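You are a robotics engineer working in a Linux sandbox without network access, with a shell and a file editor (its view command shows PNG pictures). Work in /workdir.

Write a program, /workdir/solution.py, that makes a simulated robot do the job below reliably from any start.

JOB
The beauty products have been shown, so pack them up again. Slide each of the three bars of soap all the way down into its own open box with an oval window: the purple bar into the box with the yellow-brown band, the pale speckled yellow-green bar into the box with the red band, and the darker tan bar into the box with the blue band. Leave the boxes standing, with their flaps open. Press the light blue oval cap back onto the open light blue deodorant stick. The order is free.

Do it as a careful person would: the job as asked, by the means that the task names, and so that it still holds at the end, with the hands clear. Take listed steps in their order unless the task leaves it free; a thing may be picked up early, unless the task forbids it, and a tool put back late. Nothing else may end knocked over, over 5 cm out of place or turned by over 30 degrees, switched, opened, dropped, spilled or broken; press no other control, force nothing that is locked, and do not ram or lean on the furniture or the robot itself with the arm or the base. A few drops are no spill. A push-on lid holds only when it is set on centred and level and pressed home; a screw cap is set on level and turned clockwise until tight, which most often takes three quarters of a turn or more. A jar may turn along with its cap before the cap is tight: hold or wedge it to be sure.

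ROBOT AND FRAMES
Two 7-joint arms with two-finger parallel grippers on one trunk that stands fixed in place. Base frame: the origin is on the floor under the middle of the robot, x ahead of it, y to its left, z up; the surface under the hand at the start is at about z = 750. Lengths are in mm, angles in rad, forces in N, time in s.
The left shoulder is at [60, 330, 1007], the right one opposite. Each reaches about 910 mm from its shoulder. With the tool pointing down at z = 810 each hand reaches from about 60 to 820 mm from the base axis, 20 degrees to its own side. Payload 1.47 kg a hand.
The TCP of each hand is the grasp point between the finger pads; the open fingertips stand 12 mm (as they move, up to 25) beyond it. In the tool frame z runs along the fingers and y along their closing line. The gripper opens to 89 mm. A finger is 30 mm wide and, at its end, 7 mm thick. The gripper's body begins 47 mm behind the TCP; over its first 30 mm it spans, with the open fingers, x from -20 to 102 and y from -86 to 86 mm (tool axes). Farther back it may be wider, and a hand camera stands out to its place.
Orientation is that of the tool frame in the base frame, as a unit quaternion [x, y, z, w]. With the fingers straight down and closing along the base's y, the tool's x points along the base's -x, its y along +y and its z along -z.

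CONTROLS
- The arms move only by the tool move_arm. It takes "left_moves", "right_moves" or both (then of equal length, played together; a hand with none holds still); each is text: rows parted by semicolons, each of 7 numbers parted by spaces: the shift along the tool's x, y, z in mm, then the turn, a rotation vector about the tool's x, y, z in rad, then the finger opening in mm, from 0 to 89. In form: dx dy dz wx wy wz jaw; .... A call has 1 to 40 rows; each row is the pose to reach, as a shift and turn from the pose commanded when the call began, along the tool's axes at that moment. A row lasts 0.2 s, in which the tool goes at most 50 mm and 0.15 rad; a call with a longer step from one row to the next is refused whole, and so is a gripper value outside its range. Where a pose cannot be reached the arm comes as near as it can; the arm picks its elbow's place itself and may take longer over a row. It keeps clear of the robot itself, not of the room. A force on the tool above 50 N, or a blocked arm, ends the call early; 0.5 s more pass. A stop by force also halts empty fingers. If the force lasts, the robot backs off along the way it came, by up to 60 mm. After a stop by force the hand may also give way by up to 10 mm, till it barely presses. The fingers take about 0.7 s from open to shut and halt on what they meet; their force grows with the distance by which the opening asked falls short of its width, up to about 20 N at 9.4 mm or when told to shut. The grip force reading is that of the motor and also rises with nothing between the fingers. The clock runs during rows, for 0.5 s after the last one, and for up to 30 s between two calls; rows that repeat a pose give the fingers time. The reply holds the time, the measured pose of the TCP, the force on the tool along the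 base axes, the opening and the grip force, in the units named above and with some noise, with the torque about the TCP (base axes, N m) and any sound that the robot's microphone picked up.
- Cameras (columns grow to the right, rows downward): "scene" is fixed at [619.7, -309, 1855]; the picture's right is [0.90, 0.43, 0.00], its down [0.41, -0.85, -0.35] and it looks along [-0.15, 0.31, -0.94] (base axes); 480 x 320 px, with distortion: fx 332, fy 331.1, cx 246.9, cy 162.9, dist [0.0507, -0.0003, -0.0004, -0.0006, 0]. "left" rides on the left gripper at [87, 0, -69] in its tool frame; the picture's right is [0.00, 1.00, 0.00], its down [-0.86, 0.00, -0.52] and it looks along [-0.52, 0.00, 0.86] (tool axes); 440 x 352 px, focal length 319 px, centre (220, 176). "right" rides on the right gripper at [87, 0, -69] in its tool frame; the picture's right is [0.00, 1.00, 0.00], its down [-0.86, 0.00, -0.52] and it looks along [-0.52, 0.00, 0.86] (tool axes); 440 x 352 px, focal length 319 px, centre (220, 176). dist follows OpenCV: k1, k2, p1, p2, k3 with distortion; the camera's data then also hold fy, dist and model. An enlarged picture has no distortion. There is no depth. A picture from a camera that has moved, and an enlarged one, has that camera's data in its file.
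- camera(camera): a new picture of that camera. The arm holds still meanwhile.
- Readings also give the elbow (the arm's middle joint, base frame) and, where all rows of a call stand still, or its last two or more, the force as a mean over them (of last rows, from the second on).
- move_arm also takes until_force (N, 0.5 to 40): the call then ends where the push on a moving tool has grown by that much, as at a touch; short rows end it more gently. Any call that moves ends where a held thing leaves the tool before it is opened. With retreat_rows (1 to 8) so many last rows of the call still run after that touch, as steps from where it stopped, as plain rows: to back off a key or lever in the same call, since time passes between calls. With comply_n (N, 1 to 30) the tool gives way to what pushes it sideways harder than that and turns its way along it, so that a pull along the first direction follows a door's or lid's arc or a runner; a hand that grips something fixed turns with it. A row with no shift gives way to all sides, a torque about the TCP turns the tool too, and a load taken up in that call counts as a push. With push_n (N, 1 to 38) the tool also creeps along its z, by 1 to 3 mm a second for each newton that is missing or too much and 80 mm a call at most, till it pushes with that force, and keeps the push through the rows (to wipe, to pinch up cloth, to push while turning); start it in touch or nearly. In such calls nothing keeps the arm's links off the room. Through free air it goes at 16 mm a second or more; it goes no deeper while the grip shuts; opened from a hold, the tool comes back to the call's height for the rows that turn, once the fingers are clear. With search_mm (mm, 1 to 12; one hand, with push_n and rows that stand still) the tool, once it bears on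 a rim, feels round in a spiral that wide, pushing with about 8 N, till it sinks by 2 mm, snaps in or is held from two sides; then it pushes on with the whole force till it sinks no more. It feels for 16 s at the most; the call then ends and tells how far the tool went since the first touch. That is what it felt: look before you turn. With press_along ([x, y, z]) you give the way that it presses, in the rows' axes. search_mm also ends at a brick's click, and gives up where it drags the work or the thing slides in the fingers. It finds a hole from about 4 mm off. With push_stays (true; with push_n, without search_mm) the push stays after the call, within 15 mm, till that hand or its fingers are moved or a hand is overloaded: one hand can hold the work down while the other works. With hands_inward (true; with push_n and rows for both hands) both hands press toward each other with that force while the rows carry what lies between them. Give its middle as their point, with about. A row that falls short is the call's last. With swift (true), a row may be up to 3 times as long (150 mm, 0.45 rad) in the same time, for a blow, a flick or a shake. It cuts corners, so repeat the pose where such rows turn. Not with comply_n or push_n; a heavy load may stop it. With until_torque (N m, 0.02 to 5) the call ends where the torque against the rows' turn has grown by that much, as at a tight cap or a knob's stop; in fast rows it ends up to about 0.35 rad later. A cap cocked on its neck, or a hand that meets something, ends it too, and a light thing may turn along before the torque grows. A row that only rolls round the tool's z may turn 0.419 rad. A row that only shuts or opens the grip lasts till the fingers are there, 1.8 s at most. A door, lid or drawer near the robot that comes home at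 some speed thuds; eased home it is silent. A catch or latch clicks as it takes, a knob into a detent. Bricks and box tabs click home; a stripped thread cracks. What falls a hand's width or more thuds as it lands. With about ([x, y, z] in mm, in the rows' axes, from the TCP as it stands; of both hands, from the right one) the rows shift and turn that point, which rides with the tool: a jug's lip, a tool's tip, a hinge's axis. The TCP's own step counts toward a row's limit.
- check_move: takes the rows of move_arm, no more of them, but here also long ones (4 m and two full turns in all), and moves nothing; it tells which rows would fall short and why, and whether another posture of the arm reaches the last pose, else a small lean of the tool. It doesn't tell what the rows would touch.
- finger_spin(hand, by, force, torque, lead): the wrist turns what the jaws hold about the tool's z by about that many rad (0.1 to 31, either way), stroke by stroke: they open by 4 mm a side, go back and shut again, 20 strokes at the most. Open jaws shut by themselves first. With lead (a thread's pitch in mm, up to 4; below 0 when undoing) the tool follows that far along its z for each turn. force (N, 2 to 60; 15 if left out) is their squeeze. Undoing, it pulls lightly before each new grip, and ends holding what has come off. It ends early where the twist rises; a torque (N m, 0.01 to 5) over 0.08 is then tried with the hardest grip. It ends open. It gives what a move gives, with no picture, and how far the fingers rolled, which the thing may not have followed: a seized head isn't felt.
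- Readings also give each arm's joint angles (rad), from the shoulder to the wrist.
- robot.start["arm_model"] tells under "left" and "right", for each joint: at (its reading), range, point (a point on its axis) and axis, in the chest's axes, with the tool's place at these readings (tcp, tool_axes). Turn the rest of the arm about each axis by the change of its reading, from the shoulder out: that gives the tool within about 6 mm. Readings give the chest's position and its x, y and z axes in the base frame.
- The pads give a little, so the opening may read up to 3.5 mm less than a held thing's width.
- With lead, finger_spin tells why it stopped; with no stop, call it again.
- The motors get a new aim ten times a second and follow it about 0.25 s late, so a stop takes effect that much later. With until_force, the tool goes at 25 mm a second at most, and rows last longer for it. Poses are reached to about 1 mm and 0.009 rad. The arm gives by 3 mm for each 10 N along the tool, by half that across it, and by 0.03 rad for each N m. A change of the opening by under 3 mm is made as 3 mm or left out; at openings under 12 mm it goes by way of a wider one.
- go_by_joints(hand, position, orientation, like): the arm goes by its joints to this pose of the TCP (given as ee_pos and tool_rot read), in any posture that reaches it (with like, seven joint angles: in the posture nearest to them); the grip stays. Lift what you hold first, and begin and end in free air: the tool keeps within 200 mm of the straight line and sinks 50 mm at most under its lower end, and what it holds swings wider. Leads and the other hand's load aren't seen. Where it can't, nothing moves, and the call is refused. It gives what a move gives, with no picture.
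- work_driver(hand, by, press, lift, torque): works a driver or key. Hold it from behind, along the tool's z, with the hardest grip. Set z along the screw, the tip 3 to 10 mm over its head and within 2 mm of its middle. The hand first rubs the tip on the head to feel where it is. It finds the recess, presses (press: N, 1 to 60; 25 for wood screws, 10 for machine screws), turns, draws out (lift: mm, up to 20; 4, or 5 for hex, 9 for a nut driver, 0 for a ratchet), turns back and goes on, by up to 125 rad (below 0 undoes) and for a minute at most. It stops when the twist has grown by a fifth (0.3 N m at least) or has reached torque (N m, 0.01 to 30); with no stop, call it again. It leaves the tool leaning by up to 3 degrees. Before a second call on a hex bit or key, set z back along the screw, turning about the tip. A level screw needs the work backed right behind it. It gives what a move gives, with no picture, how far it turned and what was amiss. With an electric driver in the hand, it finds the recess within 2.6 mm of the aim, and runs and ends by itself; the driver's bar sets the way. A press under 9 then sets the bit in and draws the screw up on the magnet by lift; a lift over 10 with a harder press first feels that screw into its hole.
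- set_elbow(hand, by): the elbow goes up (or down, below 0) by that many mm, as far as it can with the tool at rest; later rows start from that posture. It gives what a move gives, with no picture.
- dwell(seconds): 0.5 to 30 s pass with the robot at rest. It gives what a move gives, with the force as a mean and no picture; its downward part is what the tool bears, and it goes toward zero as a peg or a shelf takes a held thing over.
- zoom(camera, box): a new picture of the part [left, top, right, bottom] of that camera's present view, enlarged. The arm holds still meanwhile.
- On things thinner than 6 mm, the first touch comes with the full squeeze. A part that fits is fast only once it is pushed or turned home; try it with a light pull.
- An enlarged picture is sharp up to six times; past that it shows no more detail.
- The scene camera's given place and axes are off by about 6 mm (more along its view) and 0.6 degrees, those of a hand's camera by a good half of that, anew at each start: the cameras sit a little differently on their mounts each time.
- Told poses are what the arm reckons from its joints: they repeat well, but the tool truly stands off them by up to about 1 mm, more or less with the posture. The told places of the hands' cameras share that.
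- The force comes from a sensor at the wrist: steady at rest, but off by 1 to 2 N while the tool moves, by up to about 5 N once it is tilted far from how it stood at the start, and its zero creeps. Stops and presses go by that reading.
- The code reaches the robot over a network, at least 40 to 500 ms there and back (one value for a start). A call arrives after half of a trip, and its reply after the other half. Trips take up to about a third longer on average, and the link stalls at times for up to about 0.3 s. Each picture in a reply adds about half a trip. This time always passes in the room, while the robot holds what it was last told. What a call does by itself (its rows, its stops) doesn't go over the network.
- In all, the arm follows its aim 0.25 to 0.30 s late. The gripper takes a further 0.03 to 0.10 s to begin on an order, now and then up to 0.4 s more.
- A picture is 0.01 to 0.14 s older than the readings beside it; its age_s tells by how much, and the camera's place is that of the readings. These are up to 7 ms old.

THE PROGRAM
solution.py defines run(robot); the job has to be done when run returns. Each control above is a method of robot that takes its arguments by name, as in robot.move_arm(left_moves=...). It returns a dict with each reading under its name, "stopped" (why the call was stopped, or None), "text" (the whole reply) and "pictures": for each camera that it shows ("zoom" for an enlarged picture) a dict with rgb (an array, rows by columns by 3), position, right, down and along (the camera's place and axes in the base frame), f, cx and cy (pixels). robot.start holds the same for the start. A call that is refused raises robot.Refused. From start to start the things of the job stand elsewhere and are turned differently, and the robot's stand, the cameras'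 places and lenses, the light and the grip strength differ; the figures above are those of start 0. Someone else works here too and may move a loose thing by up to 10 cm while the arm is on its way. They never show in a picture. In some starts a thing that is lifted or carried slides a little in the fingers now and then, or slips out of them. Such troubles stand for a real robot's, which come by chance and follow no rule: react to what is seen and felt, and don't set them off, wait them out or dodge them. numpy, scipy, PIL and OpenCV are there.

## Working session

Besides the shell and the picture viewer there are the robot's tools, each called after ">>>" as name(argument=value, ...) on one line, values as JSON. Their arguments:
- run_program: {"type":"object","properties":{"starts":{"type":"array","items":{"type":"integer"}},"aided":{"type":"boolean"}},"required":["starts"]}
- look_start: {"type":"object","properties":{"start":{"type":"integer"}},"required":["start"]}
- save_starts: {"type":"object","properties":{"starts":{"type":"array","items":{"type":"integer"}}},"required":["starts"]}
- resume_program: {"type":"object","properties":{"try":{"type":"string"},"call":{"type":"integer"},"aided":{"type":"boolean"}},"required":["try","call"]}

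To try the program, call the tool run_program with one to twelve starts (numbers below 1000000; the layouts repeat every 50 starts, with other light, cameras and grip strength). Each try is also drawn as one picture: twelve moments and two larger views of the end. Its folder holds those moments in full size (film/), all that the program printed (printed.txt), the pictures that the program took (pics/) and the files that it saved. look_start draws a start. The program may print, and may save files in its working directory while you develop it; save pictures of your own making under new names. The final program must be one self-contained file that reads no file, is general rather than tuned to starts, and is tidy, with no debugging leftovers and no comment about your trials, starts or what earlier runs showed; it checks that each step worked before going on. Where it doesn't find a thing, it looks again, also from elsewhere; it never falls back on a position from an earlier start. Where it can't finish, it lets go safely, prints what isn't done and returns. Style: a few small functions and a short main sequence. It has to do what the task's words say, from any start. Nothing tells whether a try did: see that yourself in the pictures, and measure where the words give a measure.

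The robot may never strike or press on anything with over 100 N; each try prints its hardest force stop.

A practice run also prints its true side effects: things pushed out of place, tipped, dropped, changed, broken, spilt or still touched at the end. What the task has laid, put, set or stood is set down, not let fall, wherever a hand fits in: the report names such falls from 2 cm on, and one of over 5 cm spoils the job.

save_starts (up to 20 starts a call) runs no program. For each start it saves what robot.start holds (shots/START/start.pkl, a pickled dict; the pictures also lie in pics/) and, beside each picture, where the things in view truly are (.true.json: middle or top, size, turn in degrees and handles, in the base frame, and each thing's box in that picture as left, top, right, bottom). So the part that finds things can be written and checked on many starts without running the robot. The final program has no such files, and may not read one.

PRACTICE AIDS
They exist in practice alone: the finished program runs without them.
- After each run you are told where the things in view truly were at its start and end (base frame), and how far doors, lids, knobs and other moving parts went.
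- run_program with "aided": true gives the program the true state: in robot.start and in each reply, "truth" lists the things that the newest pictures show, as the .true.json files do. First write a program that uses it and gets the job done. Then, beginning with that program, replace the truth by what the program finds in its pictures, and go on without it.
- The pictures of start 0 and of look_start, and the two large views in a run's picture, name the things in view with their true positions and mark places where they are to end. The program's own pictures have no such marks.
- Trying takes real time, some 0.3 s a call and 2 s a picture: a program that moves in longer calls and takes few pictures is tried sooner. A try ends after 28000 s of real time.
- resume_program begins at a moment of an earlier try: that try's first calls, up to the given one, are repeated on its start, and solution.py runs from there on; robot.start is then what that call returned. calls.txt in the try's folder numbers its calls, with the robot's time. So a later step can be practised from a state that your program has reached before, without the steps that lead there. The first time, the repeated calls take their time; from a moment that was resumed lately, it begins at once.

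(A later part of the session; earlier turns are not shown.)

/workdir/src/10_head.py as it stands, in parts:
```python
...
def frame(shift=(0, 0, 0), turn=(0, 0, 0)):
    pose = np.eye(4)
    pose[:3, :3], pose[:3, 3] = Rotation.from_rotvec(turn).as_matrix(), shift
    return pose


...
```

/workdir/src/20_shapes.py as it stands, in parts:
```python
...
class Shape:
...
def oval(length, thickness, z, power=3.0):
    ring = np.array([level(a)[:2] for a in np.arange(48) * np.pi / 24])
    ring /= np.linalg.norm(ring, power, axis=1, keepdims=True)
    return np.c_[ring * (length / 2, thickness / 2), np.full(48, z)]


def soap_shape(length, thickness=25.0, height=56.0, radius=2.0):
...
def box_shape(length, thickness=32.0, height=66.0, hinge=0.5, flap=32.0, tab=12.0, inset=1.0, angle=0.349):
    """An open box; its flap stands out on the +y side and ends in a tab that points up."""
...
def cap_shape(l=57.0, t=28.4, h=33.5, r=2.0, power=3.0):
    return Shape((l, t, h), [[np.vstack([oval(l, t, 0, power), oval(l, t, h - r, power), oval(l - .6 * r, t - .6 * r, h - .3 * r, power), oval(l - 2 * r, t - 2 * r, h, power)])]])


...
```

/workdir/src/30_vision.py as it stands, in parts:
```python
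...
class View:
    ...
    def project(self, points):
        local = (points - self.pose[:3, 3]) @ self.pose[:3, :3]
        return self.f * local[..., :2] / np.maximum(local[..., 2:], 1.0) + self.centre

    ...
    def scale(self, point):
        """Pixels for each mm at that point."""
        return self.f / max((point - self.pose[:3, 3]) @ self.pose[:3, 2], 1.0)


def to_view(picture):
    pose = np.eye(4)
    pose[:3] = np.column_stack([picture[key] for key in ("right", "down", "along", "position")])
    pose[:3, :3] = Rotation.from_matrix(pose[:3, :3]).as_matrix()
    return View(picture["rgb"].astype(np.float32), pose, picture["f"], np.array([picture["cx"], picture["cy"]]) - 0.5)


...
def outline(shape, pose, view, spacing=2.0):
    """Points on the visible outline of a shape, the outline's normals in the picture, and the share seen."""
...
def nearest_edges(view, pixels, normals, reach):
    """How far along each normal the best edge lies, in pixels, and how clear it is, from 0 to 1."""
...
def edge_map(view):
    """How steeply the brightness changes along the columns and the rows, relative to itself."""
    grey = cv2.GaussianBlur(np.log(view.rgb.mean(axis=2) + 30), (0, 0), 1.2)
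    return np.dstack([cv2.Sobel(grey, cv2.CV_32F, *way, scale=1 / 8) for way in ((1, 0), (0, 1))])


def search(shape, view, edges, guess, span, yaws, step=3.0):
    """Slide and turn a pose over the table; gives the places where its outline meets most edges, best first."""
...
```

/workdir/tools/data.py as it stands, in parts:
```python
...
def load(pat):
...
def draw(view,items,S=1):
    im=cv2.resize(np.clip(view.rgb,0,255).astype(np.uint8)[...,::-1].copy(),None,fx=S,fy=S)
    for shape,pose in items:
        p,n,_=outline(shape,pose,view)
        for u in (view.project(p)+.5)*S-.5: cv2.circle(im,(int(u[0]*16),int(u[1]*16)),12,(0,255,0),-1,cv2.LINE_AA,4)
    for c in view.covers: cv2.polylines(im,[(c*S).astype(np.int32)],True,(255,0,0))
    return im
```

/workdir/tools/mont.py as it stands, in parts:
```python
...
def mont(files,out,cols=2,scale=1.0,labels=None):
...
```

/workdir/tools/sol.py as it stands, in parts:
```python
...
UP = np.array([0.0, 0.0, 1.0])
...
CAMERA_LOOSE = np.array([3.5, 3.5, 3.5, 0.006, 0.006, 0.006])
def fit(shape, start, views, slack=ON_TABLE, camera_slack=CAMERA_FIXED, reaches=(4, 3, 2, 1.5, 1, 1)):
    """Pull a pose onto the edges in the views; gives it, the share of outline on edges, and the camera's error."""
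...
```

```bash
cd /workdir && cat tools/dev.py tools/data.py tools/truth.py tools/mont.py; cat /tmp/f.py; cat solution.py
```

```text
import numpy as np, time, pickle
from scipy.spatial.transform import Rotation as Rot
SH={'left':np.array([60,330,1007.]),'right':np.array([60,-330,1007.])}
UP=np.array([0,0,1.])
def wrap(a): return (a+np.pi)%(2*np.pi)-np.pi
def flat(a): return np.array([np.cos(a),np.sin(a),0])
def axes(heading,lean):
    x=flat(heading)*np.cos(lean)+UP*np.sin(lean); z=flat(heading)*np.sin(lean)-UP*np.cos(lean)
    return np.column_stack([x,np.cross(z,x),z])
def tip(w): return 12+np.sqrt(55**2-(w/2-9)**2)-42
class Arm:
    def __init__(s,robot,side):
        s.robot,s.side=robot,side; s.r=robot.start; s.jaw=89; s.log=[]
    @property
    def p(s): return np.array(s.r[s.side+'_ee_pos'],float)
    @property
    def R(s): return Rot.from_quat(s.r[s.side+'_tool_rot']).as_matrix()
    def radial(s,p): d=p-SH[s.side]; return np.arctan2(d[1],d[0])
    def angles(s):
        R=s.R; h=np.arctan2(R[0,1],-R[1,1]); return h,np.arctan2(R[:,2]@flat(h),-R[2,2])
    def rows(s,p,h,l,speed=1):
        p0,R0=s.p,s.R; h0,l0=s.angles()
        q=s.r[s.side+'_joint angles'][6]*np.sign(SH[s.side][1]); a0,a1=q+wrap(h0-s.radial(p0)-q),wrap(h-s.radial(p))
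        h1=h0+a1-a0+wrap(s.radial(p)-s.radial(p0))
        n=int(max(np.linalg.norm(p-p0)/46,np.hypot(h1-h0,l-l0)/0.14)/speed)+1
        out=[]
        for t in np.arange(1,n+1)/n:
            out.append([*(R0.T@(p-p0)*t),*Rot.from_matrix(R0.T@axes(h0+(h1-h0)*t,l0+(l-l0)*t)).as_rotvec(),s.jaw])
        return ';'.join(' '.join('%.4f'%v for v in r) for r in out)
    def go(s,p,h=None,l=None,jaw=None,speed=1,note='',**kw):
        p=np.array(p,float)
        if h is None: h,l=s.h,s.l
        s.h,s.l=h,l
        if jaw is not None: s.jaw=jaw
        s.r=s.robot.move_arm(**{s.side+'_moves':s.rows(p,h,l,speed)},**kw)
        r=s.r; k=s.side
        print(note,k,'t',r['clock'],'at',s.p,'err',np.round(s.p-p,1),np.round(Rot.from_matrix(s.R@axes(h,l).T).as_rotvec(),3),'F',r[k+'_contact_force'],'w',r[k+'_gripper_width'],r[k+'_grasp_force'],r['stopped'],{a:b for a,b in r.items() if a not in s.robot.start and 'joints allow' not in a})
        return r
    def grip(s,jaw):
        s.jaw=jaw; k=s.side
        r=s.r=s.robot.move_arm(**{k+'_moves':'0 0 0 0 0 0 %f'%jaw})
        print('grip',k,'t',r['clock'],'at',s.p,'F',r[k+'_contact_force'],'w',r[k+'_gripper_width'],r[k+'_grasp_force'],r['stopped'],{a:b for a,b in r.items() if a not in s.robot.start and 'joints allow' not in a})
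    def look(s,names=()):
        z=s.robot.camera(camera=s.side)
        for t in z.get('truth',[]):
            if t['name'] in names and 'centre' in t: print('   truth',t['name'],t['centre'],t['yaw'],t.get('tilt'),t.get('foot_top_z'))
        return z
def tcp(corner,h,l,w):
    R=axes(h,l)
    return np.array(corner,float)-tip(w)*R[:,2]+15*min(1,l/0.3)*R[:,0]
def wd(side,p,R):
    c=p-246.7*R[:,2]-SH[side]; a=c@R[:,2]
    return np.hypot(a,np.linalg.norm(c-a*R[:,2])-76)
def viewpose(target,h,l,z,beta=0):
    R=axes(h,l); cam=R@[87,0,-69]; Hc=z+cam[2]-target[2]
    p=np.array(target,float)-flat(h)*Hc*np.tan(l-0.545+beta)-cam; p[2]=z
    return p
import sys; sys.path.insert(0,'/workdir/tools')
import pickle,glob,numpy as np,cv2
from sol import *
from mont import mont
def load(pat):
    out={}
    for f in sorted(glob.glob('/workdir/runs/'+pat)):
        d=pickle.load(open(f,'rb')); T={}
        for t in d.get('truth',[])+[t for L in d.get('looks',[]) for t in L['truth']]:
            if t['name'].endswith(('soap','soap box','deodorant cap','stick')):
                c=t.get('centre') or t['top']; T[t['name']]=standing(c[0],c[1],np.radians(t['yaw']))
        d['T']=T; out[f.split('/')[3]]=d
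    return out
def draw(view,items,S=1):
    im=cv2.resize(np.clip(view.rgb,0,255).astype(np.uint8)[...,::-1].copy(),None,fx=S,fy=S)
    for shape,pose in items:
        p,n,_=outline(shape,pose,view)
        for u in (view.project(p)+.5)*S-.5: cv2.circle(im,(int(u[0]*16),int(u[1]*16)),12,(0,255,0),-1,cv2.LINE_AA,4)
    for c in view.covers: cv2.polylines(im,[(c*S).astype(np.int32)],True,(255,0,0))
    return im
import json,pickle,numpy as np
def truth(s):
    out={}
    for c in ('scene','right','left'):
        for t in json.load(open(f'/workdir/shots/{s}/pics/000_{c}.true.json'))['things']:
            if 'top' in t: out['goal '+t['name']]=t
            else:
                e=out.setdefault(t['name'],dict(t)); e['box_'+c]=t.get('box')
    return out
def start(s): return pickle.load(open(f'/workdir/shots/{s}/start.pkl','rb'))
import cv2,numpy as np,sys
def mont(files,out,cols=2,scale=1.0,labels=None):
    ims=[f if isinstance(f,np.ndarray) else cv2.imread(f) for f in files]
    ims=[cv2.resize(i,None,fx=scale,fy=scale,interpolation=cv2.INTER_CUBIC if scale>1 else cv2.INTER_AREA) for i in ims]
    h=max(i.shape[0] for i in ims); w=max(i.shape[1] for i in ims)
    rows=(len(ims)+cols-1)//cols
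    o=np.zeros((rows*h,cols*w,3),np.uint8)
    for k,i in enumerate(ims):
        if labels: cv2.putText(i,str(labels[k]),(5,18),0,0.55,(0,255,255),2)
        o[k//cols*h:k//cols*h+i.shape[0],k%cols*w:k%cols*w+i.shape[1]]=i
    cv2.imwrite(out,o)
if __name__=='__main__':
    f=sys.argv[4:]
    mont(f,sys.argv[1],int(sys.argv[2]),float(sys.argv[3]),[x.split('/')[-1][:-4] for x in f])
import sys; sys.path.insert(0,'/workdir/tools')
from data import *
np.set_printoptions(precision=2,suppress=True,linewidth=160)
SH={'lavender soap':soap_shape(81),'oatmeal soap':soap_shape(81),'mint soap':soap_shape(78),'lavender soap box':box_shape(88),'oatmeal soap box':box_shape(88),'mint soap box':box_shape(86),'deodorant cap':cap_shape(),'deodorant stick':stick_shape()}
Dd={**load('008*/survey.pkl'),**load('009*/shape.pkl')}
ims=[]
for k,d in Dd.items():
    for L in d['looks']:
        if '108' in k and L['side']=='left': continue
        v=to_view(L['view']); sh=SH[L['name']]; T=d['T'][L['name']]
        m,p=search(sh,v,edge_map(v),T,12,np.radians([-4,0,4]))[0]
        p,sup,cam=fit(sh,p,[v],camera_slack=CAMERA_LOOSE)
        if '009' in k or sup<0.6:
            print(k,L['name'],L['side'],round(m,2),round(sup,2),offset(T,p)[[0,1,2,5]]*[1,1,1,57.3])
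            v.pose=v.pose@cam; ims.append(draw(v,[(sh,p)],2)[120:580,200:680])
mont(ims[:20],'/workdir/view/a.png',4,0.9)
import sys; sys.path.insert(0,'/workdir/tools')
from dev import *
import dev; dev.print=lambda *a,**k:None
D=np.radians
def run(robot):
    L,R=Arm(robot,'left'),Arm(robot,'right')
    out={'grip':[],'looks':[]}
    s=robot.start['pictures']['scene']
    def shot(half):
        d=R.p-110*R.R[:,2]-s['position']; u=s['f']*d@s['right']/(d@s['along'])+s['cx']; v=s['f']*d@s['down']/(d@s['along'])+s['cy']
        z=robot.zoom(camera='scene',box=[int(u-half*1.5),int(v-half),int(u+half*1.5),int(v+half)])
        out['grip'].append(dict(p=R.p,R=R.R,w=R.jaw,view=z['pictures']['zoom']))
    L.go([380,450,1100],D(20),D(20)); R.r=L.r
    R.go([560,-20,1050],D(30),D(20)); R.go([680,-20,1000],D(25),D(90)); print(R.r['right_joint angles'])
    for w in (89,40):
        R.grip(w); shot(50)
    R.r=robot.move_arm(right_moves=';'.join('0 0 0 0 0 %f 40'%(k*np.pi/8) for k in range(1,5))); shot(50); shot(90)
    R.r=robot.move_arm(right_moves=';'.join('0 0 0 0 0 %f 40'%(-k*np.pi/8) for k in range(1,5)))
    R.go([450,-300,1100],D(0),D(20)); L.r=R.r
    for n,c,hs in (('deodorant stick',[593,184,825],(-9,-99)),('deodorant cap',[520,190,770],(0,-90)),('oatmeal soap box',[440,99,805],(-27,-117))):
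        for h in hs:
            for l in (D(70),D(5)):
                p=viewpose(c,D(h),l,915)
                if np.hypot(*(p-SH['left'])[:2])<330: continue
                L.go(p,D(h),l)
                z=robot.camera(camera='left'); zz=robot.zoom(camera='left',box=[110,88,330,264])
                out['looks'].append(dict(name=n,side='left',p=L.p,R=L.R,view=z['pictures']['left'],zoom=zz['pictures']['zoom'],truth=z['truth']))
                print(n,h,round(l,2),np.round(L.p-p),L.r['left_joint angles'])
    pickle.dump(out,open('shape.pkl','wb'))
```

```bash
cd /workdir && sed -i "s/if '108' in k and L\['side'\]=='left': continue/if ('108' in k and L['side']=='left') or L['name'] not in SH: continue/" /tmp/f.py && time python /tmp/f.py
```

```text
008_start108 lavender soap box right 0.52 0.54 [ 1.64 -2.47 -0.28  0.3 ]
008_start141 oatmeal soap box right 0.56 0.59 [-3.89 -3.1  -0.11  0.07]
008_start148 deodorant cap left 0.35 0.35 [-1.05  2.13  0.03 -0.78]
009_start32 deodorant stick left 0.98 0.85 [0.38 4.18 0.09 0.09]
009_start32 deodorant stick left 0.72 0.8 [ 0.34 -3.49  0.18  0.69]
009_start32 deodorant stick left 0.92 0.81 [ 5.21 -0.85  0.38  0.03]
009_start32 deodorant stick left 0.9 0.78 [-4.47 -1.14  0.16 -0.03]
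009_start32 deodorant cap left 1.0 1.0 [-0.1   1.38  0.16  0.19]
009_start32 deodorant cap left 0.98 1.0 [-2.95  0.4   0.23  0.09]
009_start32 deodorant cap left 0.98 1.0 [2.71 0.38 0.23 0.2 ]
009_start32 oatmeal soap box left 0.76 0.8 [1.74 0.48 0.13 0.36]
009_start32 oatmeal soap box left 0.8 0.9 [1.32 3.86 0.45 0.18]
009_start32 oatmeal soap box left 0.63 0.81 [ 1.94 -2.58  0.21  0.83]
real	0m2.286s
user	0m2.228s
sys	0m0.257s
```

View /workdir/view/a.png

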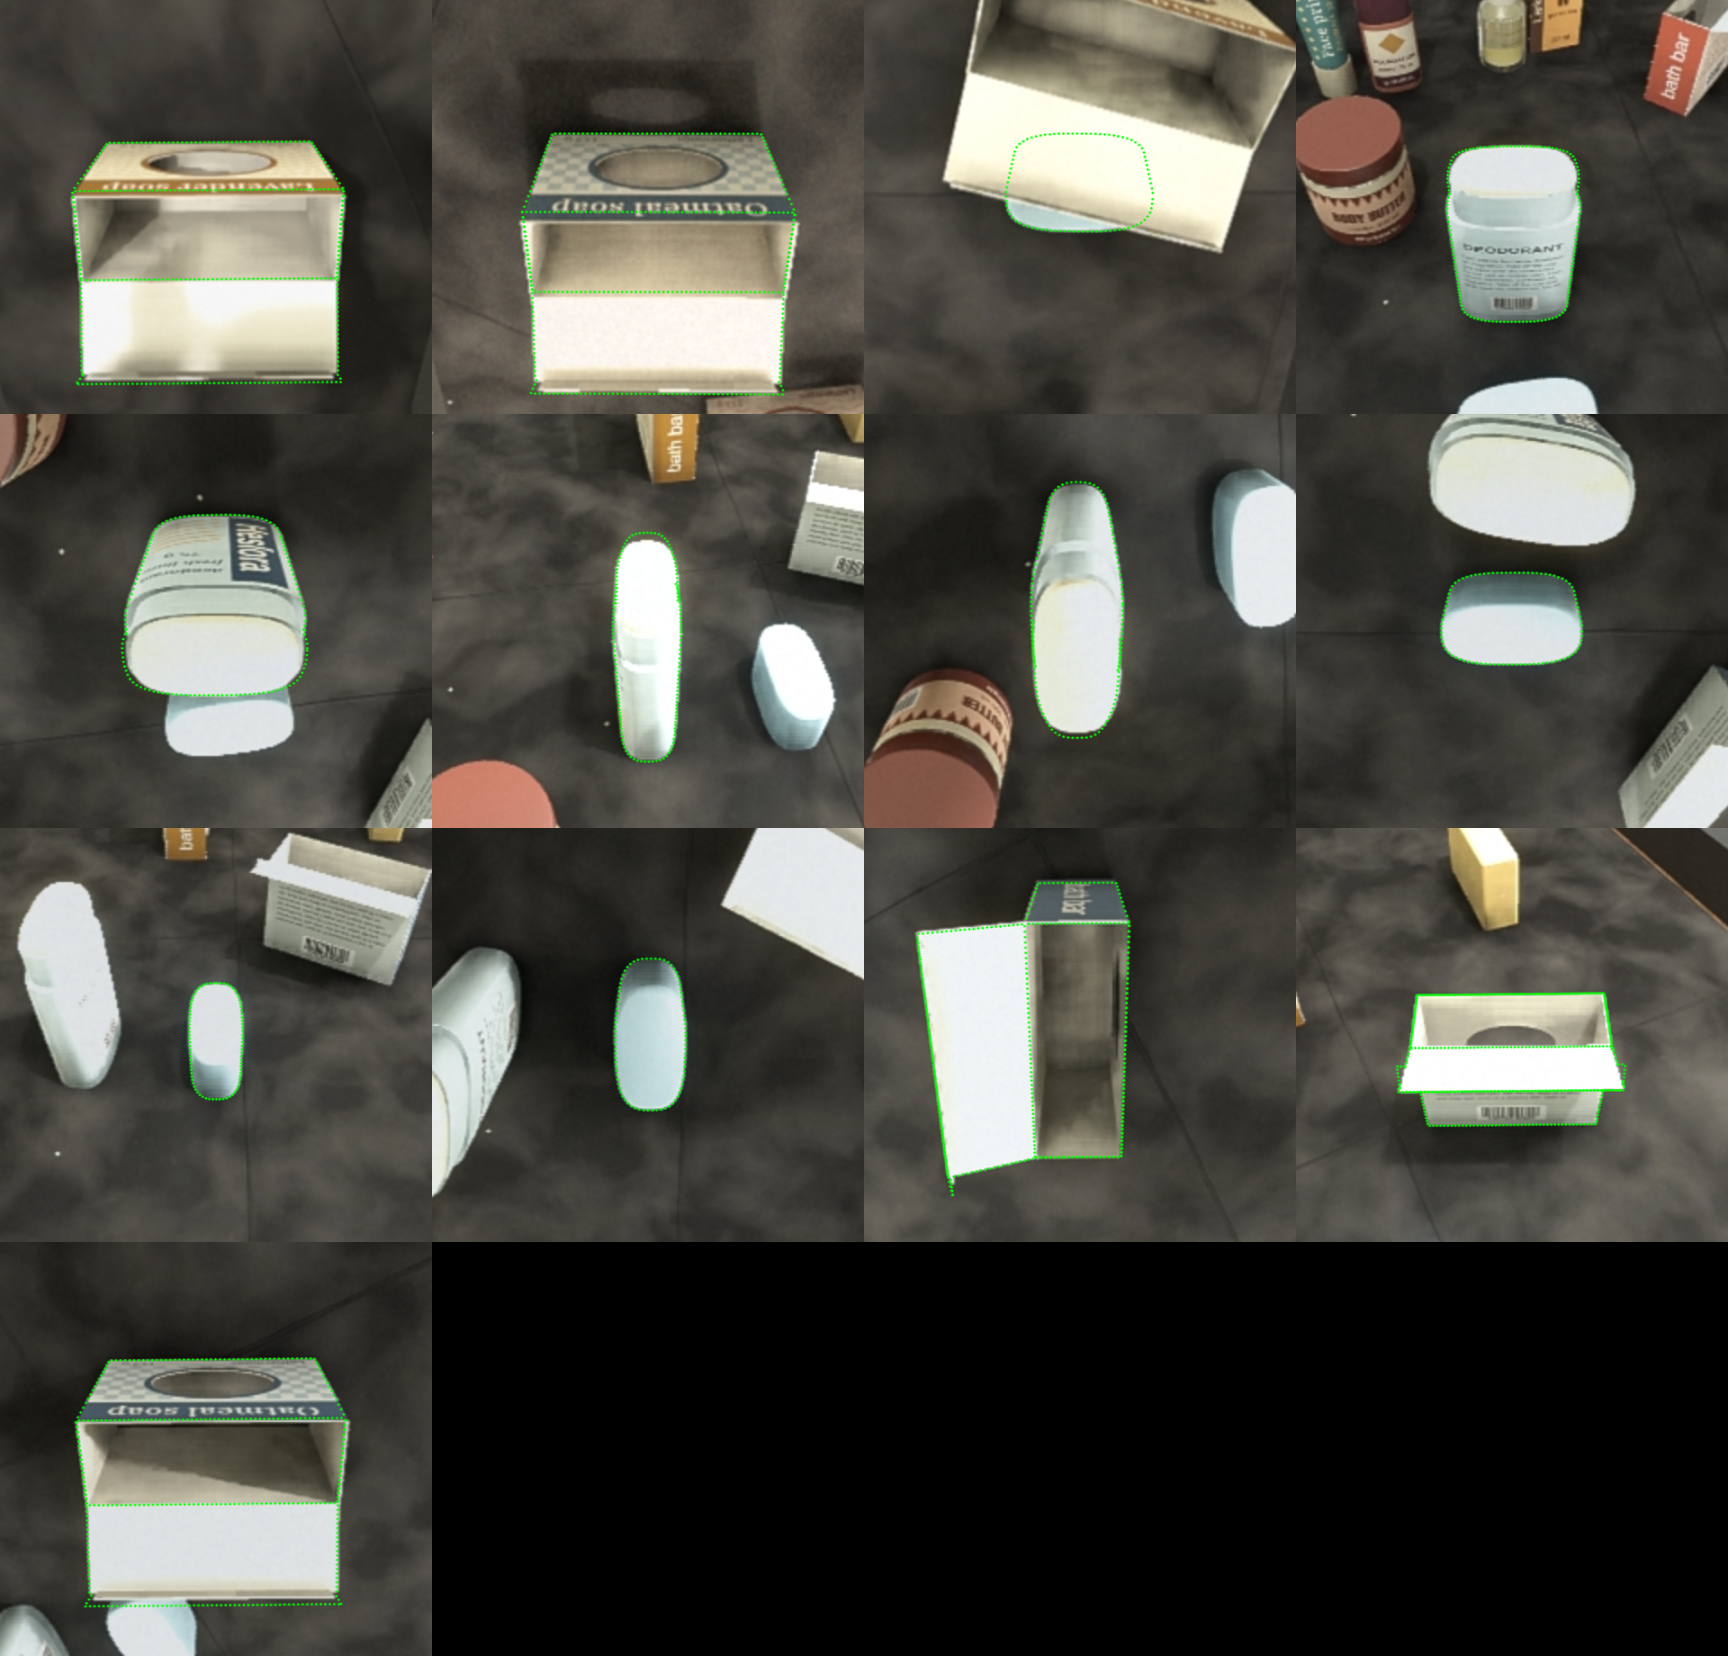

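```bash
cd /workdir && cat > /tmp/g.py <<'E'
import sys; sys.path.insert(0,'/workdir/tools')
from data import *
Dd={**load('008*/survey.pkl'),**load('009*/shape.pkl')}
for k,d in Dd.items():
    print(k,[(L['name'][:9]+L['name'][-3:],L['side'][0]) for L in d['looks']])
print([t for t in Dd['009_start32']['looks'][0]['truth'] if 'deod' in t['name']])
ims=[]
for L in Dd['009_start32']['looks']:
    ims.append(L['zoom']['rgb'][...,::-1].copy())
mont(ims[:4]+ims[7:9],'/workdir/view/a.png',3,1.3)
E
python /tmp/g.py
```

```text
008_start108 [('lavender oap', 'l'), ('lavender oap', 'l'), ('oatmeal soap', 'l'), ('oatmeal soap', 'l'), ('oatmeal sbox', 'l'), ('oatmeal sbox', 'l'), ('deodorantick', 'l'), ('deodorantick', 'l'), ('deodorantcap', 'l'), ('deodorantcap', 'l'), ('lavender box', 'r'), ('lavender box', 'r'), ('mint soapoap', 'r'), ('mint soapoap', 'r'), ('mint soapbox', 'r'), ('mint soapbox', 'r')]
008_start118 [('oatmeal soap', 'l'), ('oatmeal soap', 'l'), ('oatmeal sbox', 'l'), ('oatmeal sbox', 'l'), ('deodorantick', 'l'), ('deodorantick', 'l'), ('deodorantcap', 'l'), ('deodorantcap', 'l'), ('lavender oap', 'r'), ('lavender oap', 'r'), ('lavender box', 'r'), ('lavender box', 'r'), ('mint soapoap', 'r'), ('mint soapoap', 'r'), ('mint soapbox', 'r')]
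008_start134 [('lavender oap', 'l'), ('lavender oap', 'l'), ('lavender box', 'l'), ('lavender box', 'l'), ('mint soapoap', 'l'), ('mint soapbox', 'l'), ('oatmeal soap', 'l'), ('oatmeal sbox', 'l'), ('oatmeal sbox', 'l'), ('lipstickick', 'r'), ('lipstickick', 'r')]
008_start141 [('mint soapbox', 'l'), ('mint soapbox', 'l'), ('oatmeal soap', 'l'), ('oatmeal soap', 'l'), ('deodorantick', 'l'), ('deodorantcap', 'l'), ('deodorantcap', 'l'), ('lavender oap', 'r'), ('lavender oap', 'r'), ('lavender box', 'r'), ('lavender box', 'r'), ('mint soapoap', 'r'), ('mint soapoap', 'r'), ('oatmeal sbox', 'r'), ('oatmeal sbox', 'r')]
008_start143 [('lavender oap', 'l'), ('lavender oap', 'l'), ('oatmeal soap', 'l'), ('oatmeal sbox', 'l'), ('oatmeal sbox', 'l'), ('deodorantick', 'l'), ('deodorantcap', 'l'), ('deodorantcap', 'l'), ('mint soapbox', 'l'), ('mint soapbox', 'l'), ('lavender box', 'r'), ('lavender box', 'r'), ('mint soapoap', 'r'), ('mint soapoap', 'r')]
008_start148 [('lavender box', 'l'), ('lavender box', 'l'), ('mint soapbox', 'l'), ('mint soapbox', 'l'), ('oatmeal soap', 'l'), ('oatmeal soap', 'l'), ('deodorantick', 'l'), ('deodorantick', 'l'), ('deodorantcap', 'l'), ('deodorantcap', 'l'), ('lavender oap', 'r'), ('lavender oap', 'r'), ('mint soapoap', 'r'), ('mint soapoap', 'r'), ('oatmeal sbox', 'r'), ('oatmeal sbox', 'r')]
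009_start32 [('deodorantick', 'l'), ('deodorantick', 'l'), ('deodorantick', 'l'), ('deodorantick', 'l'), ('deodorantcap', 'l'), ('deodorantcap', 'l'), ('deodorantcap', 'l'), ('oatmeal sbox', 'l'), ('oatmeal sbox', 'l'), ('oatmeal sbox', 'l')]
[{'name': 'deodorant stick', 'centre': [593.0, 184.0, 802.0], 'size': [56.0, 28.0, 105.0], 'yaw': 81.0, 'tilt': 0, 'foot_top_z': [750.0, 855.0]}, {'name': 'deodorant cap', 'centre': [520.0, 190.0, 767.0], 'size': [57.0, 28.0, 34.0], 'yaw': -90.0, 'tilt': 0, 'foot_top_z': [750.0, 783.0]}]
```

View /workdir/view/a.png

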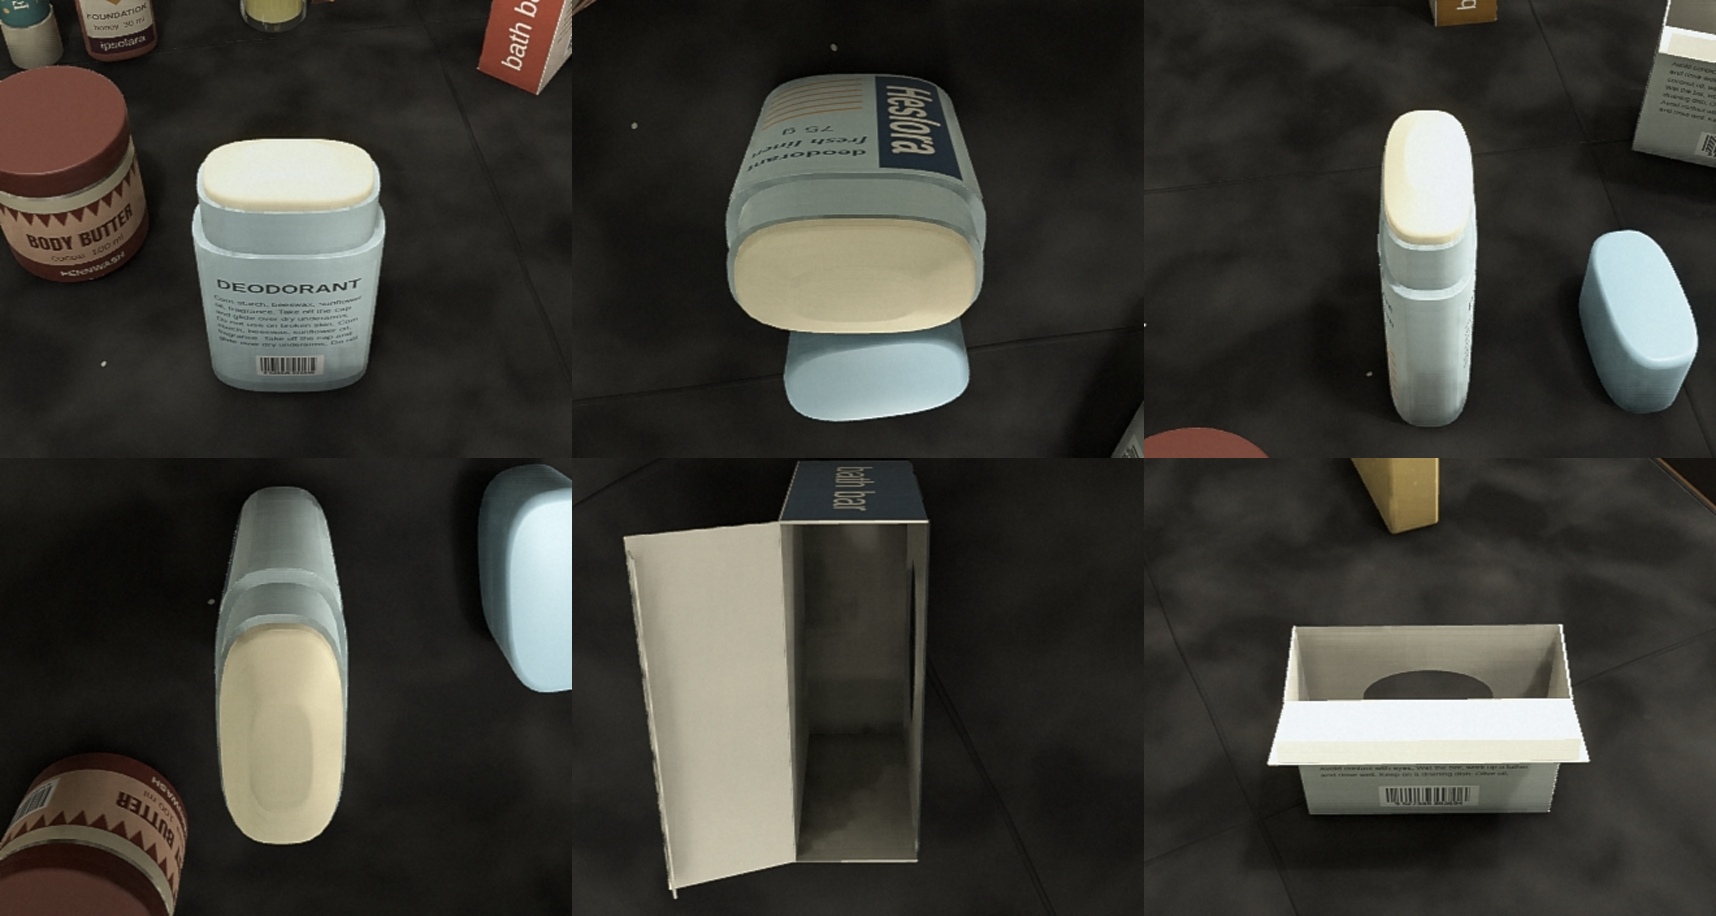

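```bash
cd /workdir && cat > /tmp/opt.py <<'E'
import sys; sys.path.insert(0,'/workdir/tools')
from data import *
from scipy.optimize import least_squares
from scipy.sparse import lil_matrix
np.set_printoptions(precision=2,suppress=True,linewidth=160)
Dd={**load('008*/survey.pkl'),**load('009*/shape.pkl')}
def stick2(l,t,s,nl,nt,n,dl,dt,d,tl,tt,top,power):
    return Shape((l,t,105.),[[np.vstack([oval(l,t,0,power),oval(l,t,s,power)]),np.vstack([oval(nl,nt,s,power),oval(nl,nt,n,power),oval(dl,dt,d,power),oval(tl,tt,top,power)])]])
P={'soap':np.array([81,78,25,56,2.]),'box':np.array([88,86,32,66,.3,32,8,3,.349]),'cap':np.array([57,28.4,33.5,2,3]),'stick':np.array([56,28,79,51,23,98,46,19,102,25,10,105,3.])}
def shapes(P):
    s,b=P['soap'],P['box']
    return {'lavender soap':soap_shape(s[0],*s[2:]),'oatmeal soap':soap_shape(s[0],*s[2:]),'mint soap':soap_shape(s[1],*s[2:]),
     'lavender soap box':box_shape(b[0],*b[2:]),'oatmeal soap box':box_shape(b[0],*b[2:]),'mint soap box':box_shape(b[1],*b[2:]),'deodorant cap':cap_shape(*P['cap']),'deodorant stick':stick2(*P['stick'])}
kind=lambda n:n.split()[-1]
obs=[]
SH=shapes(P)
for k,d in Dd.items():
    for L in d['looks']:
        if ('108' in k and L['side']=='left') or L['name'] not in SH: continue
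        if '148' in k and 'cap' in L['name']: continue
        obs.append((k,L['side'],L['name'],to_view(L['zoom']),to_view(L['view'])))
cams=sorted({o[:2] for o in obs}); objs=sorted({(o[0],o[2]) for o in obs})
C={c:np.zeros(6) for c in cams}; O={o:np.zeros(3) for o in objs}
def pose(k,n): o=O[k,n]; return Dd[k]['T'][n]@frame((o[0],o[1],0),UP*o[2])
def dist(sh,T,v,pix,nrm):
    p,n,_=outline(sh,T,v,0.5); u=v.project(p)
    from scipy.spatial import cKDTree
    i=cKDTree(np.c_[u,n*8]).query(np.c_[pix,nrm*8])[1]
    return ((pix-u[i])*n[i]).sum(1)
for it in range(7):
    SH=shapes(P); keys=list(P); off=np.cumsum([0]+[len(P[k]) for k in keys]); N=off[-1]+6*len(cams)+3*len(objs)
    H=np.zeros((N,N)); g=np.zeros(N); tot=[]
    steps={k:np.where(P[k]<1,0.01,0.15) for k in keys}
    SHd={(k,j):shapes({**P,k:P[k]+steps[k]*(np.arange(len(P[k]))==j)}) for k in keys for j in range(len(P[k]))}
    for k,side,n,vz,vn in obs:
        c=C[k,side]; v=replace(vz,pose=vz.pose@frame(c[:3],c[3:])); T=pose(k,n); sh=SH[n]
        Tf=T
        if it<2:
            Tf=search(sh,v,edge_map(v),T,9,np.radians([-2,0,2]),1.5)[0][1]; Tf,sup,cam=fit(sh,Tf,[v],camera_slack=CAMERA_LOOSE); vv=replace(v,pose=v.pose@cam)
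        else: vv=v
        p,nr,_=outline(sh,Tf,vv); sc=vv.scale(T[:3,3]+30*UP); s,cl=nearest_edges(vv,vv.project(p),nr,1.2*sc)
        pix=vv.project(p)+s[:,None]*nr
        r=dist(sh,T,v,pix,nr)/sc
        w=cl/(1+((s/sc if it<2 else r)/0.4)**2)
        J=[];I=[]
        kk=kind(n)
        for j in range(len(P[kk])): J.append((dist(SHd[kk,j][n],T,v,pix,nr)/sc-r)/steps[kk][j]); I.append(off[keys.index(kk)]+j)
        for j in range(6):
            e=np.zeros(6); e[j]=0.1 if j<3 else 0.0005
            J.append((dist(sh,T,replace(v,pose=v.pose@frame(e[:3],e[3:])),pix,nr)/sc-r)/e[j]); I.append(off[-1]+6*cams.index((k,side))+j)
        for j in range(3):
            e=np.zeros(3); e[j]=0.1 if j<2 else 0.002
            J.append((dist(sh,T@frame((e[0],e[1],0),UP*e[2]),v,pix,nr)/sc-r)/e[j]); I.append(off[-1]+6*len(cams)+3*objs.index((k,n))+j)
        J=np.array(J).T; w=w*(np.abs(J[:,:len(P[kk])]*steps[kk]).max(1)<1)*(np.abs(J[:,len(P[kk]):len(P[kk])+3]).max(1)<3)
        H[np.ix_(I,I)]+=J.T@(J*w[:,None]); g[I]+=J.T@(w*r); tot.append((kk,np.median(np.abs(r))))
    pr=np.r_[np.concatenate([1/(steps[k]*4)**2 for k in keys]),np.tile(1/CAMERA_LOOSE**2,len(cams)),np.tile([4,4,1/0.01**2],len(objs))]
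    st=np.r_[np.zeros(off[-1]),np.concatenate([C[c] for c in cams]),np.concatenate([O[o] for o in objs])]
    dx=-np.linalg.solve(H+np.diag(pr),g+pr*st)
    for i,k in enumerate(keys): P[k]=P[k]+dx[off[i]:off[i+1]]
    for i,c in enumerate(cams): C[c]=C[c]+dx[off[-1]+6*i:][:6]
    for i,o in enumerate(objs): O[o]=O[o]+dx[off[-1]+6*len(cams)+3*i:][:3]
    print(it,{k:round(np.mean([t[1] for t in tot if t[0]==k]),3) for k in keys})
for k in P: print(k,P[k])
for c in cams: print(c,C[c][:3],np.degrees(C[c][3:]))
print(np.std([O[o] for o in objs],axis=0)*[1,1,57.3],np.mean([O[o] for o in objs],axis=0))
pickle.dump((P,C,O),open('/tmp/opt.pkl','wb'))
SH=shapes(P); ims=[]
for k,side,n,vz,vn in obs[-10:]+obs[:2]:
    c=C[k,side]; ims.append(draw(replace(vz,pose=vz.pose@frame(c[:3],c[3:])),[(SH[n],pose(k,n))],2)[:, 100:780])
mont(ims,'/workdir/view/a.png',4,0.65)
E
time python /tmp/opt.py
```

```text
Traceback (most recent call last):
  File "/tmp/opt.py", line 21, in <module>
    obs.append((k,L['side'],L['name'],to_view(L['zoom']),to_view(L['view'])))
                                      ~~~~~~~^^^^^^^^^^^
  File "/workdir/tools/sol.py", line 140, in to_view
    pose[:3] = np.column_stack([picture[key] for key in ("right", "down", "along", "position")])
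                                ~~~~~~~^^^^^
TypeError: 'NoneType' object is not subscriptable

real	0m0.905s
user	0m0.862s
sys	0m0.181s
```

View /workdir/view/a.png

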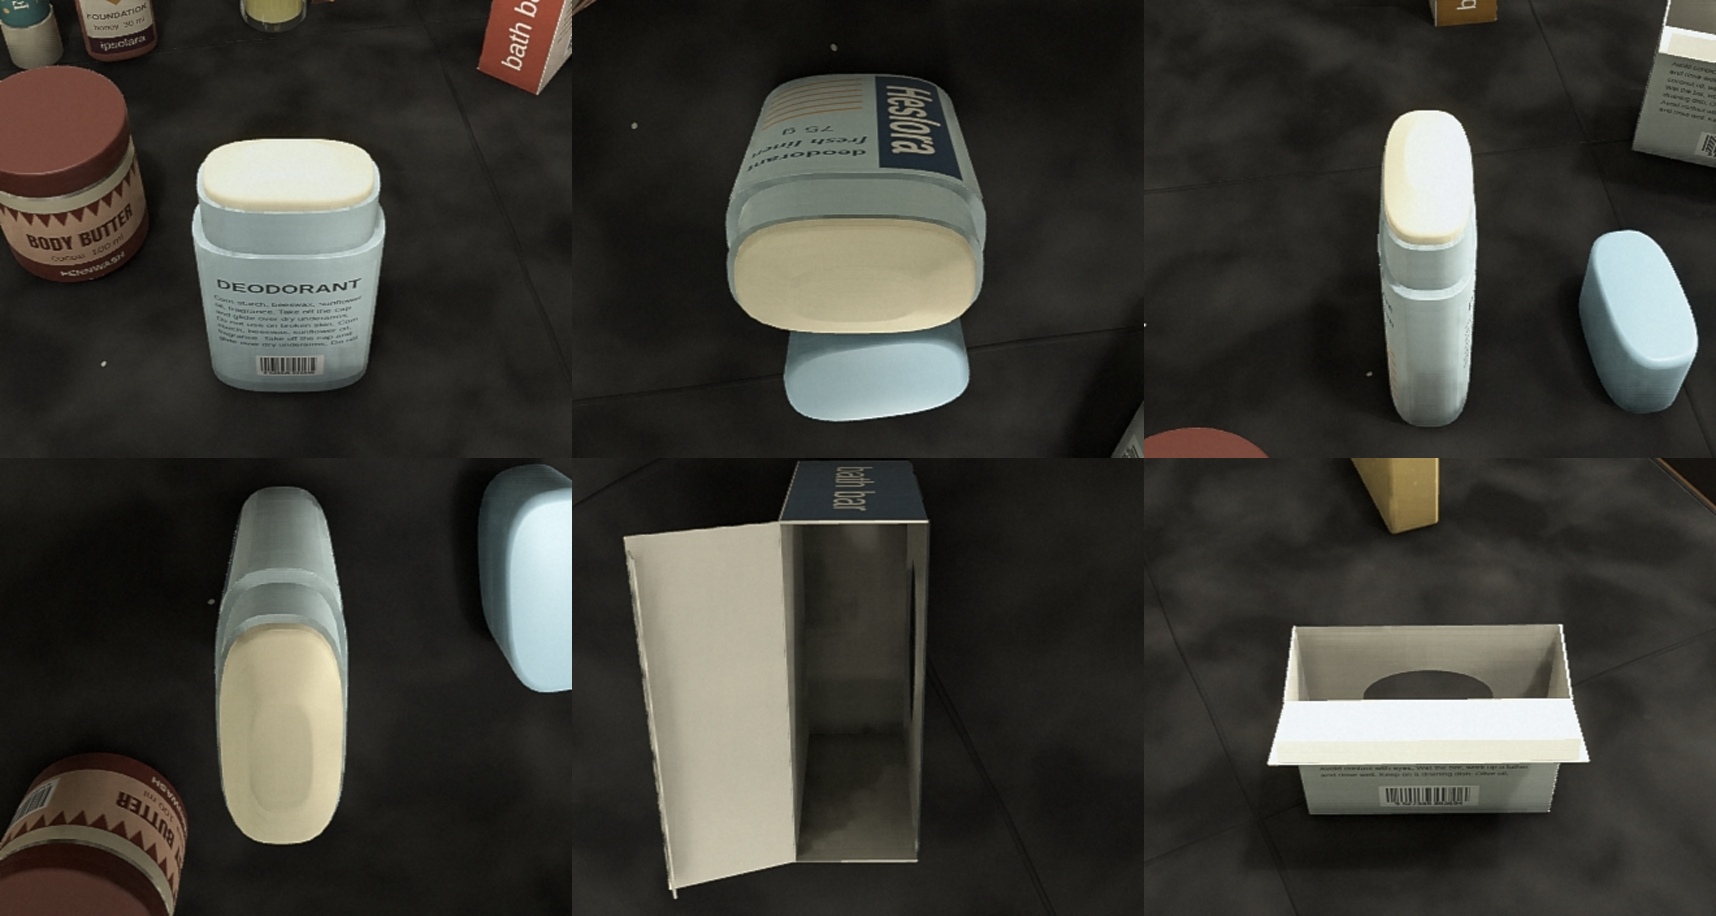

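```bash
cd /workdir && sed -i "s/to_view(L\['zoom'\]),/to_view(L['zoom'] or L['view']),/" /tmp/opt.py && time python /tmp/opt.py
```

```text
0 {'soap': np.float64(1.91), 'box': np.float64(1.918), 'cap': np.float64(0.785), 'stick': np.float64(1.321)}
1 {'soap': np.float64(0.165), 'box': np.float64(0.251), 'cap': np.float64(0.163), 'stick': np.float64(0.284)}
2 {'soap': np.float64(0.131), 'box': np.float64(0.189), 'cap': np.float64(0.132), 'stick': np.float64(0.237)}
3 {'soap': np.float64(0.125), 'box': np.float64(0.183), 'cap': np.float64(0.13), 'stick': np.float64(0.216)}
4 {'soap': np.float64(0.123), 'box': np.float64(0.181), 'cap': np.float64(0.132), 'stick': np.float64(0.204)}
5 {'soap': np.float64(0.123), 'box': np.float64(0.181), 'cap': np.float64(0.13), 'stick': np.float64(0.19)}
6 {'soap': np.float64(0.122), 'box': np.float64(0.18), 'cap': np.float64(0.132), 'stick': np.float64(0.179)}
soap [80.08 77.79 25.01 55.77  2.5 ]
box [87.7  85.21 30.88 66.71  0.01 31.69  7.1   2.49  0.33]
cap [56.27 28.58 33.01  2.2   3.01]
stick [ 56.    28.11  78.86  50.04  24.97  96.55  45.16  22.56 100.34  25.    10.   105.     3.02]
('008_start108', 'right') [-1.42 -0.74 -1.96] [-0.19  0.64 -0.01]
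('008_start118', 'left') [-1.71 -0.57  2.66] [-0.14 -0.03 -0.04]
('008_start118', 'right') [-0.58 -2.37 -0.74] [-0.14  0.1   0.23]
('008_start134', 'left') [-1.93 -0.66  1.28] [-0.05 -0.18 -0.05]
('008_start141', 'left') [ 1.63 -0.74  5.43] [ 0.17 -0.2   0.19]
('008_start141', 'right') [-2.88 -2.08  4.11] [-0.12 -0.19  0.01]
('008_start143', 'left') [-0.38  2.51  3.82] [-0.11  0.11  0.04]
('008_start143', 'right') [2.83 3.47 0.76] [-0.12 -0.23  0.18]
('008_start148', 'left') [1.83 0.17 2.1 ] [-0.41  0.04  0.06]
('008_start148', 'right') [-1.64 -1.33 -4.12] [-0.3  -0.44 -0.01]
('009_start32', 'left') [1.29 1.44 5.24] [ 0.31 -0.12  0.22]
[0.69 0.62 0.25] [-0.1  -0.21  0.  ]
real	0m22.287s
user	0m21.712s
sys	0m0.788s
```

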